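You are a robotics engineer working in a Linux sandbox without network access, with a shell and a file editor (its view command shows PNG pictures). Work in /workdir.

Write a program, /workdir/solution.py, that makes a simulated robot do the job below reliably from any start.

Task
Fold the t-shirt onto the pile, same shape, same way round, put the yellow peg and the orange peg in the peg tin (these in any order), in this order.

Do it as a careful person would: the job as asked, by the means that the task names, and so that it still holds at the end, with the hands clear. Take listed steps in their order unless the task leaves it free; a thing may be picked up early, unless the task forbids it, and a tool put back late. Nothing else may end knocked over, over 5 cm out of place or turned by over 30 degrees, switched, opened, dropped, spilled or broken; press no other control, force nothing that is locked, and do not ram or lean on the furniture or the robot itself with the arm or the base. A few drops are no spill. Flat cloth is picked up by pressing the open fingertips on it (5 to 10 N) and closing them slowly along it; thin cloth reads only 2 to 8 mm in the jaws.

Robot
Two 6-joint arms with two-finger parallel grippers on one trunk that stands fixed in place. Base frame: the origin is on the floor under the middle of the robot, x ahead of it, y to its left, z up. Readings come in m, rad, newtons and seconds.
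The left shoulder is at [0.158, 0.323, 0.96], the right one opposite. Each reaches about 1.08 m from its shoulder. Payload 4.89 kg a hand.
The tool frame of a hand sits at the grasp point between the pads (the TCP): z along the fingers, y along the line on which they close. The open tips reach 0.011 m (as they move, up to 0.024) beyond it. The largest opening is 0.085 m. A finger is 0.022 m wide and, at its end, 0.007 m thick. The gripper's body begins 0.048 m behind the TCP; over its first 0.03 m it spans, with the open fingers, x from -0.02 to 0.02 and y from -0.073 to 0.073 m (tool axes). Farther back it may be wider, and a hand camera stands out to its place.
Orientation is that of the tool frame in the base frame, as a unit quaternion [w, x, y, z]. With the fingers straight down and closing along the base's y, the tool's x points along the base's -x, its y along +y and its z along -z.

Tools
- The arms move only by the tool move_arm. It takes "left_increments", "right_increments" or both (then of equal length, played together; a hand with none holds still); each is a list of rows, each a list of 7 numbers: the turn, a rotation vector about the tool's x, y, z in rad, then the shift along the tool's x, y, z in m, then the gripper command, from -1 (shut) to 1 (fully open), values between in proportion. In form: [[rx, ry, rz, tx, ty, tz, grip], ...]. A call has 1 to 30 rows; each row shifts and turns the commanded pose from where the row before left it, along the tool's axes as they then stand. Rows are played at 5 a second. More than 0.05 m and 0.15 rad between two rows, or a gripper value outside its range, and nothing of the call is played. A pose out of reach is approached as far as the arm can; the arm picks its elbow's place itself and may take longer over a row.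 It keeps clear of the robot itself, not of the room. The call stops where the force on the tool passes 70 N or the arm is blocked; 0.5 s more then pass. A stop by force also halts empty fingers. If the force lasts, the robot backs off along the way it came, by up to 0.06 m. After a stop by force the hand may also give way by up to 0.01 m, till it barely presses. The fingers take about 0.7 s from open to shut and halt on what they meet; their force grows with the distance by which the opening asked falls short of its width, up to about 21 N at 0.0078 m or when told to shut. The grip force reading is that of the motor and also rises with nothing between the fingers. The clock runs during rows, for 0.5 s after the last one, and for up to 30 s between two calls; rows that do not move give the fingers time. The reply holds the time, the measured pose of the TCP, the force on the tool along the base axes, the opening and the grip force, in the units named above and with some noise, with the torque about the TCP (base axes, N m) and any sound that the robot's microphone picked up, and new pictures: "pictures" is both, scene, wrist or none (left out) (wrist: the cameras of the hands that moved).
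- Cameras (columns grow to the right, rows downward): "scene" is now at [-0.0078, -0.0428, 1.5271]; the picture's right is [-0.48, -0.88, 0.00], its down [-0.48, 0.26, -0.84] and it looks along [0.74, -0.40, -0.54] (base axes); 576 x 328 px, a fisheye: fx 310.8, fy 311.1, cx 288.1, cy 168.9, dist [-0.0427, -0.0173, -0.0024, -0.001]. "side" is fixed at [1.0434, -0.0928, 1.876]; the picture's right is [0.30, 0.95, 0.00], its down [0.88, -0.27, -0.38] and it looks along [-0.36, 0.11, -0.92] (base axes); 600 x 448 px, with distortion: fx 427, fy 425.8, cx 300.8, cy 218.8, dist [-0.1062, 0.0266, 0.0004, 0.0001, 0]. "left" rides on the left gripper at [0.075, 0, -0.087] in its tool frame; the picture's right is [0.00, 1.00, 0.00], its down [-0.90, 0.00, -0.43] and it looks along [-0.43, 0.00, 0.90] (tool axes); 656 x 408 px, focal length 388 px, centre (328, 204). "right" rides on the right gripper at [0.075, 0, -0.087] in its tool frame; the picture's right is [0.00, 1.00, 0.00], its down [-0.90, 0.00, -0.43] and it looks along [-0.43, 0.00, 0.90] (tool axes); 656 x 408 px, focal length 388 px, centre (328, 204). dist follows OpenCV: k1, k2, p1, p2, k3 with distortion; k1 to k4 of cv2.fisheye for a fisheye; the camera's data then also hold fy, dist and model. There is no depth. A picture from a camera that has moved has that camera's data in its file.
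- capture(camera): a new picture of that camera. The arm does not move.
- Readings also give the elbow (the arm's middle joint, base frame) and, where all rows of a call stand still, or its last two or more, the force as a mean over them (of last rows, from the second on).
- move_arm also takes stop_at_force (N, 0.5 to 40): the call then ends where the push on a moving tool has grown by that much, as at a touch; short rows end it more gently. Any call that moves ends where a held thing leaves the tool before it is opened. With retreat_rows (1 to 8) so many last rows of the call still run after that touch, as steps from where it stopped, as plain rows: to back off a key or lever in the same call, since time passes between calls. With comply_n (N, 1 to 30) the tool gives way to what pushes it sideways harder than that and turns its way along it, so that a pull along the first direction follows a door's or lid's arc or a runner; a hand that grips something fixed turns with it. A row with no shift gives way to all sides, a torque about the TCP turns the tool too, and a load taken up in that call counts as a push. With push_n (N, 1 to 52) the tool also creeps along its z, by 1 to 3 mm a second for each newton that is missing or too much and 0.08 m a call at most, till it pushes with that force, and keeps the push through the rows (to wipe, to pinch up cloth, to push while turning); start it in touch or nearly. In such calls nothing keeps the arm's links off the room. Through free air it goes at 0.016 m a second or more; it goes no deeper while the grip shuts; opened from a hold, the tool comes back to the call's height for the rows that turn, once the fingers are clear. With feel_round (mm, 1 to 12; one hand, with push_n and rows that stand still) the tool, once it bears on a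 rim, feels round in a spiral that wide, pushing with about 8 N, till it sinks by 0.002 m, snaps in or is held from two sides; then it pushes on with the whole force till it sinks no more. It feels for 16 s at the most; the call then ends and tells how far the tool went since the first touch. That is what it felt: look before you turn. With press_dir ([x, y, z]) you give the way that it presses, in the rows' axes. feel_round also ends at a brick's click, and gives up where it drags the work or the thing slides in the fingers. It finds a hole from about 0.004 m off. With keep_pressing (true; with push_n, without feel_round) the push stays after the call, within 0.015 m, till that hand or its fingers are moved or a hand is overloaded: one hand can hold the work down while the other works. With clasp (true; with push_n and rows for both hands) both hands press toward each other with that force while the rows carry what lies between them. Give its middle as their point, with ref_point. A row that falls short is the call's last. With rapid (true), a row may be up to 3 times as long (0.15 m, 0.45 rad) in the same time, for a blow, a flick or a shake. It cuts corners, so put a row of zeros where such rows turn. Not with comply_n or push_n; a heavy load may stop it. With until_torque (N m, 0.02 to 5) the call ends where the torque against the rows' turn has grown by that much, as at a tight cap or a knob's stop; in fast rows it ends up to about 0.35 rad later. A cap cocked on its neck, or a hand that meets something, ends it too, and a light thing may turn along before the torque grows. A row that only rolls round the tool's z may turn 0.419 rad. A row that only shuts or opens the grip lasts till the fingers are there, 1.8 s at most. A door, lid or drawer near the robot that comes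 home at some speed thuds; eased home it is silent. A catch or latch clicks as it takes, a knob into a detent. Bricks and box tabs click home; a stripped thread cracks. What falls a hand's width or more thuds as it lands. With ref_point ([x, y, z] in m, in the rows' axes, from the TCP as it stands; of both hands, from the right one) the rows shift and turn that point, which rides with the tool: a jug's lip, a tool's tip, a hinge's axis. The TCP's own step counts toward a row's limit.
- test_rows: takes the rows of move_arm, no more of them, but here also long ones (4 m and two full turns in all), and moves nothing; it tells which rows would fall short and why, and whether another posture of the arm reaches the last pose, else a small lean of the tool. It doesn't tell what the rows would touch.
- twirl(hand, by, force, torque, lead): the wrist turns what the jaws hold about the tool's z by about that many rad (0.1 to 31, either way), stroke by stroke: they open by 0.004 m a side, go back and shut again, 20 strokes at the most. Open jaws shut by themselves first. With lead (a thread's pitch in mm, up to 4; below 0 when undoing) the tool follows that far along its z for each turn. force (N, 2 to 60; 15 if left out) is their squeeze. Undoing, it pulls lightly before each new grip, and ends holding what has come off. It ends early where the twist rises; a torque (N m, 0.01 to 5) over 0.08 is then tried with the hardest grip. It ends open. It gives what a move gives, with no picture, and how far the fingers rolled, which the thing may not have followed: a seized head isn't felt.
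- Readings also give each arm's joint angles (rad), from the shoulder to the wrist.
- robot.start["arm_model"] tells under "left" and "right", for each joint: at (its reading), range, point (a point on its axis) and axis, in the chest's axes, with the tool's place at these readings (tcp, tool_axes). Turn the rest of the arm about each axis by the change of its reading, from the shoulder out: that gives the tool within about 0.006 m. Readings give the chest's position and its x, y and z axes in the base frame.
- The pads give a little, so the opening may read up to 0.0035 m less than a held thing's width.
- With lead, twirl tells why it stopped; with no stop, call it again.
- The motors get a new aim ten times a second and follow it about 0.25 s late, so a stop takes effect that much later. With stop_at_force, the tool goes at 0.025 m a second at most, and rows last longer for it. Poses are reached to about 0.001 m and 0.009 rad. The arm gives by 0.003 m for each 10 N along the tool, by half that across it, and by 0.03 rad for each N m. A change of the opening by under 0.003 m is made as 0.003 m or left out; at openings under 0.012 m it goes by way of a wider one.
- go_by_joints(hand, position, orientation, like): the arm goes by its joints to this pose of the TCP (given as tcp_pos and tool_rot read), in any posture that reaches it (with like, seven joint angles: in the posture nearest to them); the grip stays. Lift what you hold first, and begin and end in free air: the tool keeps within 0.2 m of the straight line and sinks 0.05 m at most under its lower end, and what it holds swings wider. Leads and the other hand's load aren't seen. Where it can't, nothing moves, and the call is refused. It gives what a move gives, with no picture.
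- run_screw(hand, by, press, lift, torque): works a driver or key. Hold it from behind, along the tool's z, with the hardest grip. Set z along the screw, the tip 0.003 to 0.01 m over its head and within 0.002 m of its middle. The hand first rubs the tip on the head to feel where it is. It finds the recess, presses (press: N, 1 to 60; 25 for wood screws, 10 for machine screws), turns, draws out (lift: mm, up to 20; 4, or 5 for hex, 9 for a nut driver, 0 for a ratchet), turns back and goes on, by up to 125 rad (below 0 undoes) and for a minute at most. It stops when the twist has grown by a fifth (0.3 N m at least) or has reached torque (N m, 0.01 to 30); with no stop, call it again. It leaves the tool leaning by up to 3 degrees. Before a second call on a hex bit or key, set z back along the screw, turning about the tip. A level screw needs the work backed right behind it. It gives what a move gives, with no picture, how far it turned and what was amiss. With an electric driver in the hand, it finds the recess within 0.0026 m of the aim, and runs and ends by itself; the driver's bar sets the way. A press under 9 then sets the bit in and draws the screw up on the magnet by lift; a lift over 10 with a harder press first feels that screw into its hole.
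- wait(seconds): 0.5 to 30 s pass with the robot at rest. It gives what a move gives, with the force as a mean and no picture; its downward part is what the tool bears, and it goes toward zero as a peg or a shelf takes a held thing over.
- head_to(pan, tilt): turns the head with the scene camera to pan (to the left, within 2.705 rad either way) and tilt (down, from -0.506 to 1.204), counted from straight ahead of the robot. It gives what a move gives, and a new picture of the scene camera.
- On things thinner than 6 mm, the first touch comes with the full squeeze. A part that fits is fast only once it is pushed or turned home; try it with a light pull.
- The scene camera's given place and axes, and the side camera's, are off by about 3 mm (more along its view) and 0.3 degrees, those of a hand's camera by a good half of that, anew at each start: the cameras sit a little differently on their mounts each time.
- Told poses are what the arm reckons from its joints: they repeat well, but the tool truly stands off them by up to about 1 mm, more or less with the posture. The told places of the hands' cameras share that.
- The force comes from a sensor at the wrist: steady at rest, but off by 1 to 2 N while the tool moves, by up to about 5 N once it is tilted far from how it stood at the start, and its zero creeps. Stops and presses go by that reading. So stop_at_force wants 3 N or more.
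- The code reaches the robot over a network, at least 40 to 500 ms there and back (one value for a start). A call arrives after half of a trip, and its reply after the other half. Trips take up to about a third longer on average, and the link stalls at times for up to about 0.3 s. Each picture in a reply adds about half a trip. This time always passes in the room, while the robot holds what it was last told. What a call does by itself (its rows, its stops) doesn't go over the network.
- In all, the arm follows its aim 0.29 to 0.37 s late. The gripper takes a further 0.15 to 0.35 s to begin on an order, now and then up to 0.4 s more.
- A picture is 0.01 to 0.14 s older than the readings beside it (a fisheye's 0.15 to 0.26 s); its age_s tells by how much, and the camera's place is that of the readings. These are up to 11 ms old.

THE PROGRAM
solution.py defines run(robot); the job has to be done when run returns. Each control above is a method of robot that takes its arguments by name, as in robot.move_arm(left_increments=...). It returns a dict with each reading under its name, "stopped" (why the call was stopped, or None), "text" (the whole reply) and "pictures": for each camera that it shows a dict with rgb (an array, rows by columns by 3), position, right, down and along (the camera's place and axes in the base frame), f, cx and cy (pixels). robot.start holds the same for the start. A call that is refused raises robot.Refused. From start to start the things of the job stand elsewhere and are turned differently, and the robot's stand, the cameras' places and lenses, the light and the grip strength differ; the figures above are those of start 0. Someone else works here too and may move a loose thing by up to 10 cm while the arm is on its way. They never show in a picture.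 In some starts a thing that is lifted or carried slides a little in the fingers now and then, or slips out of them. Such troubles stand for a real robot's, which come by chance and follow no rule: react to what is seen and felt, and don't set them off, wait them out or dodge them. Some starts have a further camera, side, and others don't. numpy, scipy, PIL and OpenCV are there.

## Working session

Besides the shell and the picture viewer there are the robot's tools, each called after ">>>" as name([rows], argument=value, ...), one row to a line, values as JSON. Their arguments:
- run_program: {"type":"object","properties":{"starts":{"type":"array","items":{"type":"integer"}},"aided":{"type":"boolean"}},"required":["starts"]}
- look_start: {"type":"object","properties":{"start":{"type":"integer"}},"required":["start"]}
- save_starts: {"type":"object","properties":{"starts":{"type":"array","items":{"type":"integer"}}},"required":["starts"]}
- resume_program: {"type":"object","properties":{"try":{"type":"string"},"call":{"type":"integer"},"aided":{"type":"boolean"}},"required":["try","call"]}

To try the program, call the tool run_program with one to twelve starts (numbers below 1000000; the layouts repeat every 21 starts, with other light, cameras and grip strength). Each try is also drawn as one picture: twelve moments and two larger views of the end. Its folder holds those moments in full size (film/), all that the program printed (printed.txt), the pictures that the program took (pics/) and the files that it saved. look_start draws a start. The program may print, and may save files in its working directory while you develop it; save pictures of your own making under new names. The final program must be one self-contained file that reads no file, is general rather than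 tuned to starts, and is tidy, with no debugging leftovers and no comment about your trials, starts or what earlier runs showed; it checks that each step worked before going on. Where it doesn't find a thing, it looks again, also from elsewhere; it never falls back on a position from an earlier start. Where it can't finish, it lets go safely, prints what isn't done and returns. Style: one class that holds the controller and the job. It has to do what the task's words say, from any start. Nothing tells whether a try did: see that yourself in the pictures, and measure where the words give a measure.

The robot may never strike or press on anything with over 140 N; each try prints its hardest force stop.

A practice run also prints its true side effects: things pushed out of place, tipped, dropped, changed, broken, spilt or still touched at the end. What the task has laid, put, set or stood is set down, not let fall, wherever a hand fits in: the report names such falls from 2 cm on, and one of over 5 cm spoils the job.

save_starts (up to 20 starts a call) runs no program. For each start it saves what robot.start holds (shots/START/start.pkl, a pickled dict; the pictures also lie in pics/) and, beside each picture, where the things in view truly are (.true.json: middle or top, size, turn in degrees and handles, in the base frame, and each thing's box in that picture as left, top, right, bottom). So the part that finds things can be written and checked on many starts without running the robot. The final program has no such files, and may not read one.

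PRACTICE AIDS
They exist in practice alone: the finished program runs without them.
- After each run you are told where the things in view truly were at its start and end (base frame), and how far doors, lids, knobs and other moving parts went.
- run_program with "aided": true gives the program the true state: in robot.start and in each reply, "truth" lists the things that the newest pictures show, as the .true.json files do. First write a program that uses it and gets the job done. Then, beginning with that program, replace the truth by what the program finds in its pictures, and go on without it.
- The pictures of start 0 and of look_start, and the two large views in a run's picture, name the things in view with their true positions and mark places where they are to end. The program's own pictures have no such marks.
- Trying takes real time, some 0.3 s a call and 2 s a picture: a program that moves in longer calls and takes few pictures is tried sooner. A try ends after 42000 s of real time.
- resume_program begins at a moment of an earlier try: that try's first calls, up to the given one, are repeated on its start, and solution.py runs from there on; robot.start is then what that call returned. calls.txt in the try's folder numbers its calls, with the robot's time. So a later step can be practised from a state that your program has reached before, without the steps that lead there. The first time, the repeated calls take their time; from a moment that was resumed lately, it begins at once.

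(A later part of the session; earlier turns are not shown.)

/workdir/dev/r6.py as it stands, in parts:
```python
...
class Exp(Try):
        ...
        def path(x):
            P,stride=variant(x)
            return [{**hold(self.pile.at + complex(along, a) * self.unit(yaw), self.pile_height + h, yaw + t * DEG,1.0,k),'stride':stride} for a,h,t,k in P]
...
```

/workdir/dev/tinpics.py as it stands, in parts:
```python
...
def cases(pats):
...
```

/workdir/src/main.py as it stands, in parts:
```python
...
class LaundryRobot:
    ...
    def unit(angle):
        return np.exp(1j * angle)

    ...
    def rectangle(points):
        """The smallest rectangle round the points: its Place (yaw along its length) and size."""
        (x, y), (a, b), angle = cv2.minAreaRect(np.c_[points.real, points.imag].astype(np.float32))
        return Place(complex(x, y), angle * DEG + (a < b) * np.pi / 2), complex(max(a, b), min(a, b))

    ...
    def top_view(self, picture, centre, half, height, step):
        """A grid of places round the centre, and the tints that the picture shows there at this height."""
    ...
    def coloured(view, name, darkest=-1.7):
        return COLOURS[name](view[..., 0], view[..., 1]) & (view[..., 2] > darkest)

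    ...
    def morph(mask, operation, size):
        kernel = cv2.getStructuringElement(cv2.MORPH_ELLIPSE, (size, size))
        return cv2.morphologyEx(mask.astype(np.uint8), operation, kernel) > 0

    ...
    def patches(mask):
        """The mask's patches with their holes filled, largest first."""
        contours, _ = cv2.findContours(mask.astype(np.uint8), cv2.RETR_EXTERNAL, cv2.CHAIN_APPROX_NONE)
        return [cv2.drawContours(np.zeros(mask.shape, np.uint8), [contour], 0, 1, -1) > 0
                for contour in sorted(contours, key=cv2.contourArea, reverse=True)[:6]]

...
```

```bash
cd /workdir; sed -n 760,1200p src/main.py
```

```text
        On cloth that lies taut, the hands draw together by as much as their fingers gather between them.
        """
        middle = np.mean([pose.at for pose in {**self.aim, **grips}.values()])
        grips = {hand: self.level_in_reach(hand, pose._replace(height=0.05), 0.022 if taut else 0.01)
                 for hand, pose in grips.items()}

        def at(height, gathered=0.0, shut=False):
            poses = {}
            for hand, pose in grips.items():
                inward = np.angle(middle - pose.at)
                slack = taut * gathered * pose.width / 2 * abs(np.sin(inward - pose.yaw)) * self.unit(inward)
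                poses[hand] = pose._replace(at=pose.at + slack, width=0.0 if shut else pose.width,
                                            height=height + 0.011 * np.sin(abs(pose.lean)))
            return poses

        self.move(*self.travel(at(0.05), 0.1), {"rows": 1})
        for depth in (0.0005, 0.001, 0.002):
            press = [at(0.008), {**at(-depth), "rows": 2}] + [at(-depth, 0.4)] * taut
            close = [{**at(-depth, 1, True), "rows": 4}, {"rows": 2}]
            lift = [at(0.003, 1, True), {"rows": 1}, {**at(0.018, 1, True), "rows": 2}, {"rows": 2}]
            self.move(*press, *close, *lift)
            jammed = [hand for hand in grips if self.opening(hand) > 5.7 * LAYER and depth < 0.002]
            grips = {hand: pose._replace(at=pose.at + 0.004 * self.unit(np.angle(middle - pose.at)))
                     for hand, pose in grips.items() if hand in jammed or not self.holds_cloth(hand)}
            if not grips:
                self.safe_poses = dict(self.aim)
                return True
            self.move({**at(0.035), "rows": 2}, {"rows": 1})
        self.release()
        return False

    def let_go(self, away, opening=0.035):
        """Open the hands and draw them off the cloth, each by its shift."""
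        opened = {hand: self.aim[hand]._replace(width=opening, height=self.aim[hand].height + 0.003) for hand in away}
        self.move({**opened, "rows": 2}, {"rows": 1},
                  {hand: self.raised(hand, pose._replace(at=pose.at + away[hand]), pose.height + 0.07)
                   for hand, pose in opened.items()})

    def release(self):
        self.let_go({hand: -0.05 * self.aim[hand].lean for hand in HANDS})

    def carry_cloth(self, *steps):
        """Move with cloth in both hands and tell whether it stayed there; if not, lay it down on the table."""
        if self.move(*steps) and all(map(self.holds_cloth, HANDS)):
            return True
        self.move({hand: self.raised(hand, pose, max(pose.height, min(self.aim[hand].height, 0.12)))
                   for hand, pose in self.safe_poses.items()}, self.safe_poses)
        self.release()
        return False

    def heap_mismatch(self, points):
        """The area in which the right hand's camera shows the shirt elsewhere than on these places."""
        step = 0.003
        picture = self.call("capture", camera="right")["pictures"]["right"]
        grid, view = self.top_view(picture, points.mean(), 0.25, 0.01, step)
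        cells = np.round((points - grid[0, 0]) / step)
        before = np.zeros(grid.shape, bool)
        before[tuple(np.clip(part, 0, len(grid) - 1).astype(int) for part in (cells.real, cells.imag))] = True
        changed = np.where(before, self.coloured(view, "wood"), self.coloured(view, "shirt"))
        return self.morph(changed & self.on_table(grid), cv2.MORPH_OPEN, 7).sum() * step ** 2

    def heap_grips(self):
        """Bring the hands over the two ends of the heap's longest span, and return their grips."""
        for _ in range(3):
            points = self.inspect("shirt")
            way = max(self.unit(np.arange(0, 180, 2) * DEG), key=lambda way: np.ptp((points / way).real))
            along = (points / way).real
            ends = {"left": along > along.max() - 0.031, "right": along < along.min() + 0.031}
            grips = {hand: self.grip_pose(hand, points[ends[hand]].mean(), np.angle(way) + twist * DEG, 0.05, play=40)
                     for hand, twist in (("left", 160), ("right", 70))}
            if None in grips.values():
                raise RuntimeError("the shirt is out of reach")
            self.move(*self.travel({hand: self.raised(hand, pose, 0.1) for hand, pose in grips.items()}, 0.1),
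                      {"rows": 1})
            if self.heap_mismatch(points) < 0.002:
                break
        return grips

    def spread_shirt(self):
        """Lift the heap by its ends, swing it out over the table and draw it down toward the edge."""
        spot, out = self.spread_spot, self.unit(self.spread_spot.yaw)

        def hang(ahead, height, slope=0.016, skew=0, stride=0.048):
            step = {"stride": stride}
            for hand, side in SIDE.items():
                at, yaw = spot.at + (ahead + 0.13j * side * self.unit(skew * DEG)) * out, spot.yaw - side * 70 * DEG
                step[hand] = self.in_reach(hand, Pose(at, height - side * slope, yaw, 40 * DEG * self.unit(yaw), 0.0))
            return step

        if not self.pinch(self.heap_grips()):
            return
        if (self.carry_cloth({**{hand: self.raised(hand, self.aim[hand], 0.15) for hand in HANDS}, "stride": 0.08},
                             hang(0.1, 0.4, stride=0.08), hang(0.0, 0.46, stride=0.08), {"rows": 1})
                and self.carry_cloth(hang(0.28, 0.43, stride=0.14), hang(0.23, 0.26, stride=0.12),
                                     hang(0.09, 0.1, 0.008, 6, 0.07), hang(0.02, 0.022, 0, 11))):
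            self.let_go({hand: 0.05j * side * out for hand, side in SIDE.items()}, 0.04)
            self.places["shirt"], self.hem_way = spot.at + 0.15 * out, spot.yaw

    def see_spread_shirt(self):
        """A grid of places on the table, and those that the shirt and its print cover; None if it is a heap."""
        at = complex(0.15, self.places["shirt"].imag - 0.02)
        picture = self.look_at(self.nearer_hand(at), at, 0.42, way=0.0)
        grid, view = self.top_view(picture, at, 0.33, 0.004, 0.0015)
        cloth = self.patches(self.morph(self.coloured(view, "shirt") & (grid.real > -0.04), cv2.MORPH_CLOSE, 7))
        if not cloth or cloth[0].sum() * 0.0015 ** 2 < 0.045:
            return None
        return grid, cloth[0], self.print_in(view, cloth[0])

    def print_in(self, view, cloth):
        """The disc in the middle of the shirt's print."""
        mask = self.morph(self.coloured(view, "print") & cloth, cv2.MORPH_OPEN, 7)
        return (self.patches(mask) + [mask])[0]

    def hem_grips(self):
        """Grips on the corners of the hem. A shirt that is still a heap is spread out first."""
        for _ in range(3):
            spread = self.see_spread_shirt()
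            if spread:
                inner = spread[0][self.morph(spread[1], cv2.MORPH_ERODE, 33)]
                grips = {}
                for hand, side in SIDE.items():
                    beyond = np.maximum(abs(inner - self.shoulder(hand)) - LEANED_REACH, 0)
                    corner = inner[np.argmax((inner / self.unit(self.hem_way + side * 42 * DEG)).real - 10 * beyond)]
                    grips[hand] = self.grip_pose(hand, corner, self.hem_way, PINCH_WIDTH, play=45)
                if None in grips.values():
                    raise RuntimeError("the shirt's hem is out of reach")
                if ((grips["left"].at - grips["right"].at) / self.unit(self.hem_way)).imag > 0.14:
                    return grips
            self.spread_shirt()
        raise RuntimeError("the shirt would not spread out")

    def straighten_shirt(self):
        """Hang the shirt by its hem, so that its chest unrolls, and draw it back up over the table's edge."""
        grips = self.hem_grips()
        if not self.pinch(grips, taut=True):
            return False
        span = self.aim["left"].at - self.aim["right"].at
        start = self.aim["right"].at + span / 2 - 0.02 * self.unit(self.hem_way)

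        def hang(middle, height, line=1j, stride=0.048):
            poses = {hand: Pose(middle + side * (abs(span) / 2 + 0.004) * line, height,
                                grips[hand].yaw + np.angle(line / span), 0j, 0.0) for hand, side in SIDE.items()}
            return {**{hand: self.in_reach(hand, pose) for hand, pose in poses.items()}, "stride": stride}

        def laid(turn):
            way = self.unit(turn)
            return [hang(1j * self.shirt_line + HEM_DEPTH * way.real - left * way, height, 1j * self.unit(part * turn))
                    for left, height, part in ((0.21, 0.16, 0.4), (0.06, 0.04, 1), (0.0, 0.012, 1))]

        # Where a hand cannot reach so far in, the shirt lies slanted, so that enough of it is on the table to stay.
        turn = min(sorted(np.arange(-25, 26, 5) * DEG, key=abs),
                   key=lambda turn: max(52 * DEG, *(abs(laid(turn)[-1][hand].lean) for hand in HANDS)))
        edge = 1j * (self.shirt_line - HEM_DEPTH * np.sin(turn))
        if not (self.carry_cloth(hang(start, 0.08, span / abs(span)), hang(edge + 0.1, 0.33, stride=0.07),
                                 hang(edge - 0.05, 0.46, stride=0.06), {"rows": 2})
                and self.carry_cloth(hang(edge - 0.05, 0.27, stride=0.06), *laid(turn))):
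            return False
        self.let_go({hand: 0.02j * side for hand, side in SIDE.items()})
        self.places["shirt"], self.hem_way = edge + 0.15 * self.unit(turn), turn
        return True

    def far_edge(self, points, centre):
        """The far edge of the cloth on these places: its point on this line, and the way square out of it."""
        lateral = centre + np.arange(-0.08, 0.081, 0.01)
        edge = np.array([points.real[abs(points.imag - line) < 0.002].max(initial=0) for line in lateral])
        pairs = np.triu_indices(len(lateral), 5)
        slope = np.median(np.subtract.outer(edge, edge)[pairs] / np.subtract.outer(lateral, lateral)[pairs])
        return complex(np.median(edge - slope * (lateral - centre)), centre), self.unit(-np.arctan(slope))

    def waist(self):
        """The ends of the line on which the shirt is to be halved; None unless it lies spread out and face up."""
        spread = self.see_spread_shirt()
        if not spread:
            return None
        grid, cloth, disc = spread
        points = grid[cloth]
        hem, down = self.far_edge(points, np.median(points.imag[points.real > 0.12]))
        down *= self.unit(-HEM_SLANT)
        middle = hem - HEM_HALF * down
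        local = (points - middle) / down
        ends = {}
        for hand, side in SIDE.items():
            half = min((side * local.imag)[abs(local.real - ahead) < 0.003].max(initial=0) + 0.15 * ahead
                       for ahead in np.arange(0, 0.061, 0.01))
            ends[hand] = middle + 1j * side * (half - 0.022) * down
        if disc.sum() >= 60:
            hem = (ends["left"] + ends["right"]) / 2 + HEM_HALF * down
            unrolled = abs((hem - grid[disc].mean()) / down - PRINT_FROM_HEM) < 0.04
        else:
            unrolled = hem.real / down.real < PRINT_FROM_HEM - 0.02
        return ends if unrolled and abs(ends["left"] - ends["right"]) > 0.2 else None

    def halve_shirt(self):
        """Lift the shirt by its waist and draw it onto the table again, the hem half under the chest."""
        ends = self.waist()
        if not ends:
            return False
        span, middle = ends["left"] - ends["right"], (ends["left"] + ends["right"]) / 2
        if not self.pinch({hand: Pose(at, 0.0, self.wrap(np.angle(-span), -np.pi / 2), 0j, PINCH_WIDTH)
                           for hand, at in ends.items()}):
            return False
        line = self.halving_line

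        def hold(centre, height, way=1j):
            return {hand: self.in_reach(hand, Pose(centre + side * (abs(span) / 2 + 0.001) * way, height,
                                                   np.angle(way) - np.pi, 0j, 0.0)) for hand, side in SIDE.items()}

        def at(depth, height):
            return hold(complex(depth, line), height)

        self.safe_poses = at(WAIST_DEPTH + 0.05, 0.014)
        if not (self.carry_cloth(hold(middle, 0.11, span / abs(span)), at(0.01, 0.24), at(-0.06, 0.26), {"rows": 1})
                and self.carry_cloth(at(-0.06, 0.19), at(-0.005, 0.14), at(0.065, 0.075), at(0.12, 0.028),
                                     at(WAIST_DEPTH, 0.014))):
            return False
        self.let_go({hand: 0.025 for hand in HANDS})
        self.places["shirt"] = complex(0.07, line)
        return True

    def middle_line(self):
        """The halved shirt's middle line: where it meets the waist, and its way to the collar."""
        at = self.places["shirt"]
        grid, view = self.top_view(self.look_at("left", at, 0.33, way=-np.pi / 2), at, 0.27, 0.012, 0.0015)
        cloth = self.patches(self.morph(self.coloured(view, "shirt"), cv2.MORPH_CLOSE, 7))
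        disc = self.print_in(view, cloth[0]) if cloth else np.zeros(1)
        if disc.sum() < 60:
            raise RuntimeError("the halved shirt does not lie face up")
        middle = grid[disc].mean()
        waist, down = self.far_edge(grid[cloth[0]], middle.imag)
        return Place(waist + 1j * ((middle - waist) / down).imag * down, np.pi + np.angle(down))

    def edge_grip(self, line, depth, height, width):
        """The right hand's pose, nearly level and reaching in along a line over the table's edge, that has
        the lower fingertip at this depth and height."""
        outward = self.unit(line.yaw)

        def pose(depth, height, width, swing):
            depth += width / 2 * np.cos(CLAMP_LEAN) - 0.011 * abs(np.sin(line.yaw + swing))
            return Pose(line.at + (depth - line.at.real) / outward.real * outward,
                        height + width / 2 * np.sin(CLAMP_LEAN),
                        line.yaw - 1.5 * np.pi + swing, -CLAMP_LEAN * outward * self.unit(swing), width)

        swing = max(np.arange(0, 25, 3) * DEG,
                    key=lambda swing: min(self.spare_reach("right", pose(0.0, -0.06, FULL_OPENING, swing)), 0.01))
        return pose(depth, height, width, swing)

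    def clamp_open_end(self, line):
        """Scoop up all four layers of the halved shirt where they hang over the edge, and clamp them."""
        def at(depth, height, width=FULL_OPENING, rows=1):
            return {"right": self.edge_grip(line, depth, height, width), "rows": rows}

        self.move(*self.travel({"right": at(-0.08, -0.057)["right"]}, 0.14), {"rows": 1})
        face = -0.004
        for tries_left in (4, 3, 2, 1, 0):
            self.move(at(-0.03, -0.057), at(face, -0.057, rows=2), {"rows": 1})
            if self.feel(at(face, 0.01), 6):
                face -= 0.002
            else:
                self.move(at(face + 0.006, 0.012, 0.0, 6), {"rows": 3})
                if (3.1 if tries_left > 1 else 1) * LAYER < self.opening("right") < 10 * LAYER:
                    return True
                self.move(at(face, 0.01, rows=5), {"rows": 1}, at(-0.075, 0.0))
                face += 0.003
            self.move(at(-0.075, -0.057), {"rows": 1})
        self.release()
        return False

    def fold_onto_pile(self):
        """Lift the halved shirt by one fold line and lay it on the pile to and fro, so that both sides go under."""
        waist, lies = self.middle_line()
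        clamp = Place(waist - 1j * CLAMP_LINE * self.unit(lies), lies)
        pinch = Pose(waist + (0.02 - 1j * PINCH_LINE) * self.unit(lies), 0.0, lies - np.pi, 0j, PINCH_WIDTH)
        if not (self.clamp_open_end(clamp) and self.pinch({"left": pinch})):
            return False
        start = self.aim["left"].at
        span = (self.aim["right"].at - start) / self.unit(lies) + 0.002
        yaw = self.wrap(self.pile.yaw, 1.5 * np.pi)

        def hold(at, height, way, part=1.0):
            collar = self.unit(way)
            return {"left": self.in_reach("left", Pose(at, height, way - np.pi, part * (15 + 15j) * DEG * collar, 0.0)),
                    "right": self.in_reach("right", Pose(at + span * collar, height, way - 1.5 * np.pi,
                                                         -CLAMP_LEAN * collar, 0.0))}

        along = WAIST_ON_PILE + ((start - waist) / self.unit(lies)).real
        way_down = [(self.pile.at + complex(along, across) * self.unit(yaw), self.pile_height + height,
                     yaw + turn * DEG) for across, height, turn in Z_FOLD]
        over, _, turned = way_down[0]
        lift = [hold(start + part * (over - start), height, lies + part * (turned - lies), part)
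                for part, height in ((0.0, 0.12), (0.2, 0.27), (0.45, 0.36), (0.72, 0.37), (1.0, 0.37))]
        if not self.carry_cloth(*lift, {"rows": 2}):
            return False
        self.move(*(hold(*point) for point in way_down))
        left, right = (self.aim[hand] for hand in HANDS)
        left, right = left._replace(width=PINCH_WIDTH), right._replace(width=0.02)
        drawn = right._replace(at=right.at + 0.06 * self.unit(yaw), height=right.height + 0.01)
        self.move({"left": left, "right": right, "rows": 2}, {"rows": 2},
                  {"left": self.raised("left", left, 0.15), "right": drawn})
        return True

    def packet_place(self):
        """The Place of the pile and the folded shirt together."""
        picture = self.look_at("right", self.pile.at, 0.33)
        grid, view = self.top_view(picture, self.pile.at, 0.25, self.pile_height + 0.005, 0.0015)
        cover = self.coloured(view, "shirt") | self.coloured(view, "pile") & self.on_table(grid, 0.02)
        patches = self.patches(self.morph(cover, cv2.MORPH_OPEN, 7))
        if not patches:
            raise RuntimeError("the pile is not where it was")
        return self.rectangle(grid[patches[0]])[0]

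    def lies_neatly(self):
        """Whether the last picture shows the shirt face up, with its edges near those of the pile."""
        grid, view = self.top_view(self.picture, self.pile.at, 0.25, self.pile_height + 0.01, 0.0015)
        cloth = self.patches(self.morph(self.coloured(view, "shirt"), cv2.MORPH_OPEN, 5))
        if not cloth or self.print_in(view, cloth[0]).sum() < 60:
            return False
        local = (grid[cloth[0]] - self.pile.at) / self.unit(self.pile.yaw)
        return all(abs((local / way).real.max() - abs((self.pile_size / way).real) / 2) < 0.03
                   for way in (1, 1j, -1, -1j))

    def bring_pile(self):
        self.see_pile(False)
        self.pile_home = self.pile
        self.slide_pile(self.pile_spot, False, self.halving_line - 0.2, 0.022)

    # ------------------------------------------------------------------ the job

    def measure_table(self):
        """Feel for the table's top at a bare place and for its edge, and set the table's frame by them."""
        spot = self.free_spot(self.places["pile"], 0.03, lambda at: np.min(
            [abs(at - place) - OUTLINES[name][2] - 0.03 for name, place in self.places.items()], axis=0) > 0)
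        top = self.touch(self.nearer_hand(spot), spot, 0.0)
        if top is None:
            raise RuntimeError("the table cannot be felt where it is seen")
        line = Place(1j * (self.halving_line + CLAMP_LINE), np.pi)
        before, at_edge, beyond = (self.edge_grip(line, depth, top - 0.016, 0.0) for depth in (-0.035, 0.0, 0.025))
        self.move(*self.travel(self.with_other_resting("right", before), 0.2), {"rows": 1})
        edge = self.feel({"right": beyond}, 4) * ((self.aim["right"].at - at_edge.at).real + 0.001)
        self.move({"right": before}, {"right": before._replace(height=0.15)})
        top *= abs(top) > 0.002
        self.origin, self.table_z = self.origin + edge * self.inward, self.table_z + top
        self.places = {name: at - edge for name, at in self.places.items()}
        self.aim = {hand: pose._replace(at=pose.at - edge, height=pose.height - top) for hand, pose in self.aim.items()}

    def fold_shirt(self):
        self.survey()
        self.plan_work()
        self.measure_table()
        self.measure_pile()
        self.make_room()
        self.spread_shirt()
        if not any(self.straighten_shirt() and self.halve_shirt() for _ in range(3)):
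            raise RuntimeError("the shirt would not lie straight")
        self.bring_pile()
        if not any(self.fold_onto_pile() for _ in range(3)):
            raise RuntimeError("the fingers kept no hold of the halved shirt")
        at, yaw = self.packet_place()
        self.packet_offset = Place((at - self.pile.at) / self.unit(self.pile.yaw),
                                   self.wrap(yaw - self.pile.yaw, 0, np.pi / 2))
        if not self.lies_neatly():
            print("Not done: the t-shirt is on the pile, but does not look neatly folded.")

    def return_pile(self):
        if self.pile_home:
            self.slide_pile(self.pile_home, self.packet_offset is not None, self.halving_line, 0.018)

    def return_tin(self):
        if self.tin_home:
            self.slide_tin(self.tin_home)

    def stand_back(self):
        """Set down what a hand may still hold, and draw both hands away."""
        for hand in HANDS:
            if self.aim[hand].width == 0:
                if self.holds_cloth(hand) and self.on_table(self.aim[hand].at):
                    self.feel({hand: self.aim[hand]._replace(height=0.005)}, 4)
                self.let_go({hand: -0.05 * self.aim[hand].lean})
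        self.rest()

    def attempt(self, step, what):
        try:
            step()
        except (RuntimeError, self.robot.Refused) as trouble:
            print(f"Not done: {what}, as {trouble}.")
            self.stand_back()
            return False
        return True

    def do_job(self):
        folded = self.attempt(self.fold_shirt, "folding the t-shirt onto the pile")
        self.attempt(self.return_pile, "putting the pile back")
        self.attempt(self.return_tin, "putting the tin back")
        if folded:
            self.attempt(self.put_pegs_in_tin, "putting the pegs in the tin")
        else:
            print("Not done: putting the pegs in the tin, which comes after the folding.")
        self.rest()


def run(robot):
    LaundryRobot(robot).do_job()
```

```bash
cd /workdir; cat dev/r7.py; echo ------; cat dev/tinpics.py; echo ------; cat /tmp/t1.py; echo -----; cat dev/build.sh; echo ----; cat dev/log.py; ls runs; ls runs/020* | head -40
```

```text
class Try(Dev):
    film=False
    def call(s,control,**k):
        if s.film and control=='move_arm' and 'pictures' not in k: k['pictures']=s.film
        r=super().call(control,**k)
        if r.get('stopped') and not k.get('stop_at_force'): s.log('>> STOPPED',r['stopped'])
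        return r
    def move(s,*a,**k):
        x=super().move(*a,**k)
        if not x and not k.get('stop_at_force'): s.log('>> MOVE FELL SHORT',_sys._getframe(1).f_code.co_name)
        return x
    def rel(s):
        t=next((t for k,t in s.truth.items() if 'sky' in k and 'goal' not in k),None)
        if not t: return ''
        f=lambda p:f"({((s.to_table(p)-s.pile.at)/s.unit(s.pile.yaw))*1000:.0f} z{(p[2]-0.74)*1000:.0f})"
        return 'own '+' '.join(map(f,t['own_corners']))+' neck '+f(t['neck'])+' out '+' '.join(map(f,t['corners']))+f" top {t['top_z']-0.74:.3f}"
    def carry_cloth(s,*a):
        s.film='scene'; x=super().carry_cloth(*a); s.film=False; return x
    def release(s): s.log('>> RELEASE'); s.snap('left','right'); super().release()
    def lies_neatly(s): x=super().lies_neatly(); s.log('>> neat',x); return x
    def look_at(s,*a,**k):
        f=s.film; s.film=False; p=super().look_at(*a,**k); s.film=f; return p
    def measure_table(s): o=s.origin; super().measure_table(); s.log(f'>> edge shift {(s.origin-o)/s.inward:.4f} z {s.table_z:.4f}'); s.log('>> table', s.origin, np.angle(s.inward) / DEG)
    def heap_mismatch(s,*a): x=super().heap_mismatch(*a); s.log(f'>> mismatch {x:.5f}'); return x
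    def spread_shirt(s):
        s.log('>> spots',s.pile_spot,s.shirt_line,s.spread_spot); x=super().spread_shirt(); s.log('>> spread',s.true('shirt')); return x
    def see_spread_shirt(s):
        x=super().see_spread_shirt(); s.log('>> area',x and (x[1].sum()*0.0015**2,x[2].sum())); return x
    def straighten_shirt(s): x=super().straighten_shirt(); s.log('>> straight',x,s.true('shirt')); return x
    def waist(s):
        x=super().waist(); s.log('>> waist',x and (np.array([*x.values()]),abs(x['left']-x['right'])),s.true('shirt')); return x
    def halve_shirt(s): x=super().halve_shirt(); s.log('>> halved',x); return x
    def middle_line(s):
        x=super().middle_line(); s.log('>> fold line',x and f'{x.at:.3f} {x.yaw/DEG:.1f}',s.true('shirt'),'z',[round(c[2]-0.74,3) for k,t in s.truth.items() if 'sky' in k and 'own_corners' in t for c in t['own_corners']+[t['neck']]]); return x
    def clamp_open_end(s,l):
        x=super().clamp_open_end(l); s.log('>> clamp',s.opening('right')); return x
    def side_look(s,at,h,way,lean):
        p=s.in_reach('right',Pose(at,h,way,lean,FULL_OPENING)); s.move(*s.travel(s.with_other_resting('right',p),0.2),{'rows':1}); s.call('capture',camera='right')
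    def side_looks(s):
        c=s.unit(s.pile.yaw)
        if s.key()%21!=9: s.side_look(s.pile.at+0.22*c,0.08,np.pi/2,-55*DEG*c)
    def fold_onto_pile(s):
        x=super().fold_onto_pile(); s.film=False
        if not x: return x
        s.log(f'>> final pile {s.pile.at:.4f} {s.pile.yaw:.4f} {s.origin:.4f} {s.inward:.4f}')
        return x
    def packet_place(s):
        p=super().packet_place(); s.log(f'>> packet {p.at:.3f} {p.yaw/DEG:.0f}',s.rel(),'| red',s.true('pile'),'white',s.true('white')); return p

class Exp(Try):
    lengthwise=False; peg_off=None; tin_off=None; slip=False
    def peg_grip(s,hand,peg):
        x=(s.grip_pose(hand,peg.at,peg.yaw+np.pi/2,FULL_OPENING,most_lean=45),(0.068,0.08),FULL_OPENING) if s.lengthwise else super().peg_grip(hand,peg)
        s.log('>> grip',x[1],x[0] and f'lean {abs(x[0].lean)/DEG:.0f} skew {s.wrap(x[0].yaw-peg.yaw,0,np.pi)/DEG:.0f} dist {abs(peg.at-s.shoulder(hand)):.3f}'); return x
    def move_peg(s,n,p,g,*a,**k):
        if k.get('floor') and n==s.first and s.peg_off:
            p=p._replace(at=p.at+s.peg_off*s.unit(p.yaw)); s.log('>> FAULT peg',s.peg_off); s.peg_off=None
        elif k.get('floor') and n==s.first and s.slip==1: s.slip=2
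        elif k.get('floor') and n!=s.first and s.tin_off:
            g=g+s.tin_off*s.unit(a[0]); s.log('>> FAULT tin',s.tin_off); s.tin_off=None
        return super().move_peg(n,p,g,*a,**k)
    def move(s,*steps,**o):
        if s.slip==2 and _sys._getframe(1).f_code.co_name=='moved_with_it' and len(steps)==3:
            s.slip=0; h=next(h for h in HANDS if h in steps[0]); a,b=steps[0][h],steps[1][h]; m=Pose(*((x+y)/2 for x,y in zip(a,b)))
            s.log('>> FAULT slip'); steps=(steps[0],{h:m},{h:m._replace(width=0.03),'rows':3},{h:m,'rows':3},*steps[1:])
        return super().move(*steps,**o)
    def far(s,name,D,rel):
        sh=s.shoulder('left'); peg=s.peg_place(name)
        c=[sh+D*s.unit(a*DEG) for a in np.arange(-25,10,1.)]
        c=[p for p in c if s.on_table(np.array(p),0.07) and all(abs(p-q)>(0.24 if k in('shirt','pile') else 0.15) for k,q in s.places.items() if k!=name)]
        if not c or not s.grip_pose('left',peg.at,peg.yaw+np.pi/2,FULL_OPENING,most_lean=45): return s.log('>> no far spot')
        spot=min(c,key=lambda p:abs(p-peg.at)); s.lengthwise=True
        ok=s.move_peg(name,peg,[spot],s.heading('left',spot)+(rel-90)*DEG); s.lengthwise=False
    def go(s,i):
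        s.survey(); s.plan_work(); s.measure_table()
        s.first=PEGS[0]; s.far(PEGS[0],(1.02,1.035,1.043)[i%3],(90,78,102,85)[i%4]); s.far(PEGS[1],(1.043,1.02,1.035)[i%3],(105,90,72,95)[i%4])
        s.peg_off=(0.022j,0.1j,0.035,-0.018j,0.06+0.05j,0.045)[i%6]; s.slip=i%2
        s.tin_off=(-0.026j,-0.06j,0.1,-0.035,0.064j,0.05+0.04j,-0.02j,0.085)[i%8]
        s.attempt(s.put_pegs_in_tin,'pegs'); s.rest()
ORDER=[1,2,10,12,14,18,19,20,7,8,11,16]
def run(robot):
    try:
        t=Exp(robot); t.go(ORDER.index(t.key()%21))
    except Exception: print(_tb.format_exc())
    print(' '*3000)
------
import sys,re,glob; sys.path[:0]=['/workdir/dev','/workdir/src']
import numpy as np, cv2, main as S
from cam import load; from stage import caps
def pic(f): return {k:np.array(v) if isinstance(v,list) else v for k,v in load(f).items()}
class T(S.LaundryRobot):
    def __init__(s): s.table_z=0.74; s.places={}; s.outlines={}; s.table_ends=(-2,2)
def cases(pats):
    for d in sorted(sum((glob.glob('/workdir/runs/'+g) for g in pats),[])):
        L=open(d+'/printed.txt').read().split('\n'); C={x[0].split()[0][1:]:x[2] for x in caps(d)}; t=T()
        for l in L:
            m=re.search(r'>> table \((\S+)\) (\S+)',l)
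            if m: t.origin,t.inward=complex(m[1]),np.exp(1j*np.radians(float(m[2])))
            m=re.search(r'>> tin (\S+) (\S+) size (\S+) ?(?:true (\S+) (\S+))?',l)
            if m: tin=S.Place(complex(m[1]),np.radians(float(m[2]))); size=complex(m[3]); tt=m
            m=re.search(r'^\[(\d+) .*>> in tin (\w+ peg) (\w+) ?(?:true (\S+) (\S+))?',l)
            if m: t.picture=pic(C[m[1]]); yield d.split('/')[-1],C[m[1]],t,m[2],tin,size,m[3]=='True',m[4] and complex(m[4]),m[5] and np.radians(float(m[5]))
if __name__=='__main__':
    for d,f,t,name,tin,size,ok,at,yaw in cases(['020_*','018_*']):
        if at is None or abs(at-tin.at)>0.06: continue
        g,v=t.top_view(t.picture,at,0.05,0.019,0.001); l=(g-at)/t.unit(yaw); m=(abs(l.real)<0.035)&(abs(l.imag)<0.008)&(v[...,0]>-0.25)
        print(d,f[-12:-4],name[:6],ok,m.sum(),'r',np.percentile(v[m,0],[10,50,90]).round(2),'b',np.percentile(v[m,1],[10,50,90]).round(2),'l',np.median(v[m,2]).round(1))
------
import sys; sys.path.insert(0,'/workdir/dev')
from tinpics import *
import collections; cnt=collections.Counter()
for d,f,t,name,tin,size,ok,at,yaw in cases(['020_*','018_*','016_*','015_*']):
    pts=t.outline(t.picture,'tin',tin.at,0.22,0.001)
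    if pts is None: print(d,f[-12:],'no tin'); continue
    g,v=t.top_view(t.picture,tin.at,0.22,0.036,0.001)
    inside=np.isin(g,pts)
    r,b=v[...,0],v[...,1]
    warm=(b<0.05)&((r>0.18) if name[0]=='o' else (r>-0.17)&(r<0.13))&(v[...,2]>-2.5)
    peg=g[t.morph(warm&inside,cv2.MORPH_OPEN,3)]
    L=t.rectangle(peg)[1].real if len(peg)>2 else 0
    new=len(peg)>250 and L>0.055; cnt[ok,bool(new)]+=1
    if new!=ok or (new and (len(peg)<450 or L>0.08)) or (not new and len(peg)>100): print(d,f[-12:-4],name,'old',ok,'new',new,len(peg),round(L,3))
print(cnt)
-----
#!/bin/bash
cd /workdir; python - <<'P' > /tmp/key.py
import pickle
print('KEY=',{tuple(pickle.load(open(f'shots/{n}/start.pkl','rb'))['left_tcp_pos']):n for n in range(60)})
P
cat src/main.py dev/log.py /tmp/key.py dev/$1 > solution.py; python -c "import solution; print(len(solution.KEY))"
----


import time as _time, sys as _sys, traceback as _tb
np.set_printoptions(precision=3, suppress=True, linewidth=200)
class Dev(LaundryRobot):
    truth = {}
    def __init__(s, robot):
        s.t0 = _time.time(); s.n = 0; super().__init__(robot); s.note(robot.start)
    def log(s, *a): print(f"[{s.n} {s.readings['time_s']:.1f}|{_time.time()-s.t0:.0f}]", *a, flush=True)
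    def note(s, r):
        for t in r.get('truth') or []: s.truth[t['name']] = t
    def true(s, name):
        key = {'tin': 'peg tin', 'shirt': 'sky', 'pile': 'red'}.get(name, name)
        for k, t in s.truth.items():
            if key in k and 'goal' not in k:
                return f"true {s.to_table(t.get('centre', t.get('top'))):.3f} {t.get('yaw', 0) - np.angle(s.inward) / DEG:.0f}" + (
                    ' corners ' + ' '.join(f'{s.to_table(c):.3f}' for c in t['own_corners']) + f" neck {s.to_table(t['neck']):.3f} top {t.get('top_z')}" if 'own_corners' in t else '')
        return ''
    def call(s, control, **k):
        r = super().call(control, **k); s.n += 1; s.note(r)
        f = _sys._getframe(1); names = []
        while f and len(names) < 3:
            if f.f_code.co_name not in ('move', 'call', '<lambda>', '<genexpr>'): names.append(f.f_code.co_name)
            f = f.f_back
        hs = [h for h in HANDS if h + '_increments' in k]
        s.log(control, '<'.join(names), len(k[hs[0] + '_increments']) if hs else k.get('camera', ''), 'R' if k.get('rapid') else '',
              *[f"{h[0]}: {s.measured_pose(h, s.aim[h].width, 0).at:.3f} z{s.measured_pose(h, s.aim[h].width, 0).height:.3f} F{s.force(h)} o{s.opening(h)}" for h in hs],
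              *(['PICS', *r['pictures']] if control == 'move_arm' and r.get('pictures') else []))
        for l in r['text'].split('\n'):
            if not l.startswith(('time_s', 'left_', 'right_', 'chest', 'head pan', 'left joints', 'right joints', 'taken')): print('   !', l[:250])
        return r
    def snap(s, *cams):
        for c in cams:
            try: s.call('capture', camera=c)
            except s.robot.Refused: pass
    def survey(s):
        super().survey(); s.log('>> table', s.origin, np.angle(s.inward) / DEG, np.array(s.table_ends))
        for n, p in s.places.items(): s.log('>> survey', n, f'{p:.3f}', s.true(n))
    def peg_place(s, name):
        p = super().peg_place(name); s.log('>>', name, f'{p.at:.3f} {p.yaw/DEG:.0f}', s.true(name)); return p
    def tin_place(s):
        p, size = super().tin_place(); s.log('>> tin', f'{p.at:.3f} {p.yaw/DEG:.0f} size {size:.3f}', s.true('tin')); return p, size
    def lies_in_tin(s, *a):
        x = super().lies_in_tin(*a); s.log('>> in tin', a[0], x, s.true(a[0])); return x
    def measure_pile(s):
        super().measure_pile(); s.log('>> pile', f'{s.pile.at:.3f} {s.pile.yaw/DEG:.1f} size {s.pile_size:.3f} h {s.pile_height:.4f}', s.true('pile'))
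    def see_pile(s, loaded):
        super().see_pile(loaded); s.log('>> see pile', f'{s.pile.at:.3f} {s.pile.yaw/DEG:.1f}', s.true('pile'))
    def push_pile(s, goal):
        d = s.push_contact(Place(*map(np.array, s.pile)), Place(*map(np.array, goal)))
        s.log(f'>> push {s.pile.at:.3f} {s.pile.yaw/DEG:.0f} -> {goal.at:.3f} {goal.yaw/DEG:.0f} diff {d[2]:.2f} dir {np.angle(d[0])/DEG:.0f}'); super().push_pile(goal)
    def move_peg(s, n, p, g, *a, **k):
        x = super().move_peg(n, p, g, *a, **k); s.log(f'>> moved {n} {p.at:.3f} -> {g[0]:.3f}', x); return x
    def key(s): return KEY[min(KEY, key=lambda k: np.linalg.norm(np.subtract(k, s.robot.start['left_tcp_pos'])))]
003_start0
004_start10
004_start12
004_start14
005_start10
006_start10
006_start12
006_start14
006_start24
006_start3
006_start31
007_start14
008_start0
008_start13
008_start14
008_start17
008_start19
008_start3
008_start8
008_start9
009_start0
009_start1
009_start11
009_start13
009_start14
009_start16
009_start19
009_start20
009_start3
009_start4
009_start8
009_start9
010_start21
010_start22
010_start23
010_start25
010_start26
010_start27
010_start28
010_start29
010_start34
010_start35
010_start37
010_start39
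011_start13
011_start15
011_start18
011_start2
011_start32
011_start33
011_start34
011_start36
011_start38
011_start5
011_start6
011_start7
012_start13
012_start15
012_start18
012_start2
012_start32
012_start33
012_start35
012_start37
012_start38
012_start5
012_start6
012_start7
013_start0
013_start10
013_start13
013_start15
013_start19
013_start20
013_start3
013_start35
013_start37
013_start6
013_start7
013_start9
015_start41
015_start42
015_start43
015_start46
015_start47
015_start48
015_start49
015_start51
015_start55
015_start56
015_start57
015_start59
016_start60
016_start61
016_start65
016_start66
016_start71
016_start72
016_start73
016_start74
016_start75
016_start76
016_start79
016_start93
017_start1
017_start13
017_start14
017_start18
017_start2
017_start30
017_start4
017_start5
017_start51
017_start7
017_start8
017_start9
018_start21
018_start27
018_start30
018_start34
018_start40
018_start44
018_start45
018_start50
018_start52
018_start53
018_start54
018_start58
019_start105
019_start1063
019_start114
019_start2101
019_start217
019_start3161
019_start357017
019_start42002
019_start630003
019_start777005
019_start84015
019_start924019
020_start1
020_start10
020_start11
020_start12
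020_start14
020_start16
020_start18
020_start19
020_start2
020_start20
020_start7
020_start8
runs/020_start1:
calls.txt
film
film.png
pics
printed.txt
solution.py

runs/020_start10:
calls.txt
film
film.png
pics
printed.txt
solution.py

runs/020_start11:
calls.txt
film
film.png
pics
printed.txt
solution.py

runs/020_start12:
calls.txt
film
film.png
pics
printed.txt
solution.py

runs/020_start14:
calls.txt
film
film.png
pics
printed.txt
solution.py
```

```bash
cd /workdir; cat > /tmp/t2.py <<'E'
import sys; sys.path.insert(0,'/workdir/dev')
from tinpics import *
import collections; cnt=collections.Counter()
for d,f,t,name,tin,size,ok,at,yaw in cases(['020_*','018_*','017_*','016_*','015_*','013_*']):
    g,v=t.top_view(t.picture,tin.at,0.1,0.036,0.001)
    l=(g-tin.at)/t.unit(tin.yaw); beyond=np.maximum(abs(l.real)-size.real/2,abs(l.imag)-size.imag/2)
    r,b=v[...,0],v[...,1]
    warm=(b<0.05)&((r>0.18) if name[0]=='o' else (r>-0.17)&(r<0.13))&(v[...,2]>-2.5)
    peg=g[t.morph(warm&(beyond<-0.005),cv2.MORPH_OPEN,3)]
    L=t.rectangle(peg)[1].real if len(peg)>2 else 0
    rim=(t.morph(t.coloured(v*(1.8,1.8,1),name),cv2.MORPH_OPEN,3)&(beyond>-0.002)&(beyond<0.008)).sum()
    new=len(peg)>250 and L>0.055 and rim<30; cnt[ok,bool(new)]+=1
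    if new!=ok or (new and (len(peg)<450 or L>0.08 or L<0.06 or rim>0)) or (not new and len(peg)>100): print(d,f[-12:-4],name,'old',ok,'new',new,len(peg),round(L,3),'rim',rim, np.round(size,3))
print(cnt)
E
python /tmp/t2.py
```

```text
013_start19 168_left yellow peg old True new False 879 0.07 rim 144 (0.14+0.092j)
013_start35 172_left yellow peg old True new True 853 0.07 rim 14 (0.14+0.092j)
015_start41 138_left yellow peg old True new False 876 0.069 rim 51 (0.14+0.093j)
015_start46 155_left yellow peg old True new True 902 0.07 rim 22 (0.143+0.094j)
015_start56 166_left yellow peg old True new True 878 0.07 rim 10 (0.14+0.092j)
016_start65 151_left yellow peg old True new False 929 0.07 rim 74 (0.142+0.091j)
016_start66 156_left yellow peg old True new True 931 0.069 rim 12 (0.141+0.094j)
016_start79 154_left yellow peg old True new True 887 0.07 rim 5 (0.142+0.094j)
018_start44 141_left yellow peg old True new False 974 0.07 rim 87 (0.143+0.091j)
018_start58 158_left yellow peg old True new True 833 0.069 rim 23 (0.141+0.094j)
020_start10 054_left yellow peg old True new False 964 0.054 rim 202 (0.141+0.093j)
020_start18 057_left yellow peg old True new False 860 0.059 rim 52 (0.14+0.091j)
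020_start18 087_left orange peg old True new False 843 0.056 rim 148 (0.14+0.091j)
020_start19 071_left yellow peg old True new False 911 0.069 rim 103 (0.14+0.092j)
020_start2 074_left yellow peg old False new False 1182 0.072 rim 611 (0.143+0.091j)
020_start7 090_left orange peg old False new False 104 0.029 rim 731 (0.14+0.091j)
Counter({(False, False): 168, (True, True): 100, (True, False): 8})
```

```bash
cd /workdir; cat > /tmp/t2.py <<'E'
import sys; sys.path.insert(0,'/workdir/dev')
from tinpics import *
import collections; cnt=collections.Counter()
for d,f,t,name,tin,size,ok,at,yaw in cases(['020_*','018_*','017_*','016_*','015_*','013_*','012_*','011_*']):
    g,v=t.top_view(t.picture,tin.at,0.1,0.036,0.001)
    l=(g-tin.at)/t.unit(tin.yaw); beyond=np.maximum(abs(l.real)-size.real/2,abs(l.imag)-size.imag/2)
    r,b=v[...,0],v[...,1]
    warm=(b<0.05)&((r>0.18) if name[0]=='o' else (r>-0.17)&(r<0.13))&(v[...,2]>-2.5)
    P=t.patches(t.morph(warm&(beyond<0),cv2.MORPH_OPEN,3))
    n=P[0].sum() if P else 0
    L=t.rectangle(g[P[0]])[1].real if n>2 else 0
    mb=beyond[P[0]].max() if P else -1
    rim=(beyond[P[0]]>-0.002).sum() if P else 0
    new=n>250 and L>0.055 and rim<10; cnt[ok,bool(new)]+=1
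    if new!=ok or (new and (n<600 or L>0.08 or L<0.06 or mb>-0.006)) or (not new and n>150): print(d,f[-12:-4],name,'old',ok,'new',new,n,round(L,3),'rim',rim,round(mb,4))
print(cnt)
E
python /tmp/t2.py
```

```text
015_start56 178_left orange peg old True new True 1187 0.067 rim 0 -0.0023
020_start1 087_left orange peg old False new False 464 0.075 rim 151 -0.0
020_start10 054_left yellow peg old True new False 1081 0.059 rim 40 -0.0
020_start18 057_left yellow peg old True new False 944 0.064 rim 17 -0.0001
020_start18 087_left orange peg old True new False 918 0.061 rim 28 -0.0001
020_start2 074_left yellow peg old False new True 1182 0.072 rim 0 -0.0168
020_start7 090_left orange peg old False new False 488 0.074 rim 148 -0.0
Counter({(False, False): 207, (True, True): 141, (True, False): 3, (False, True): 1})
```

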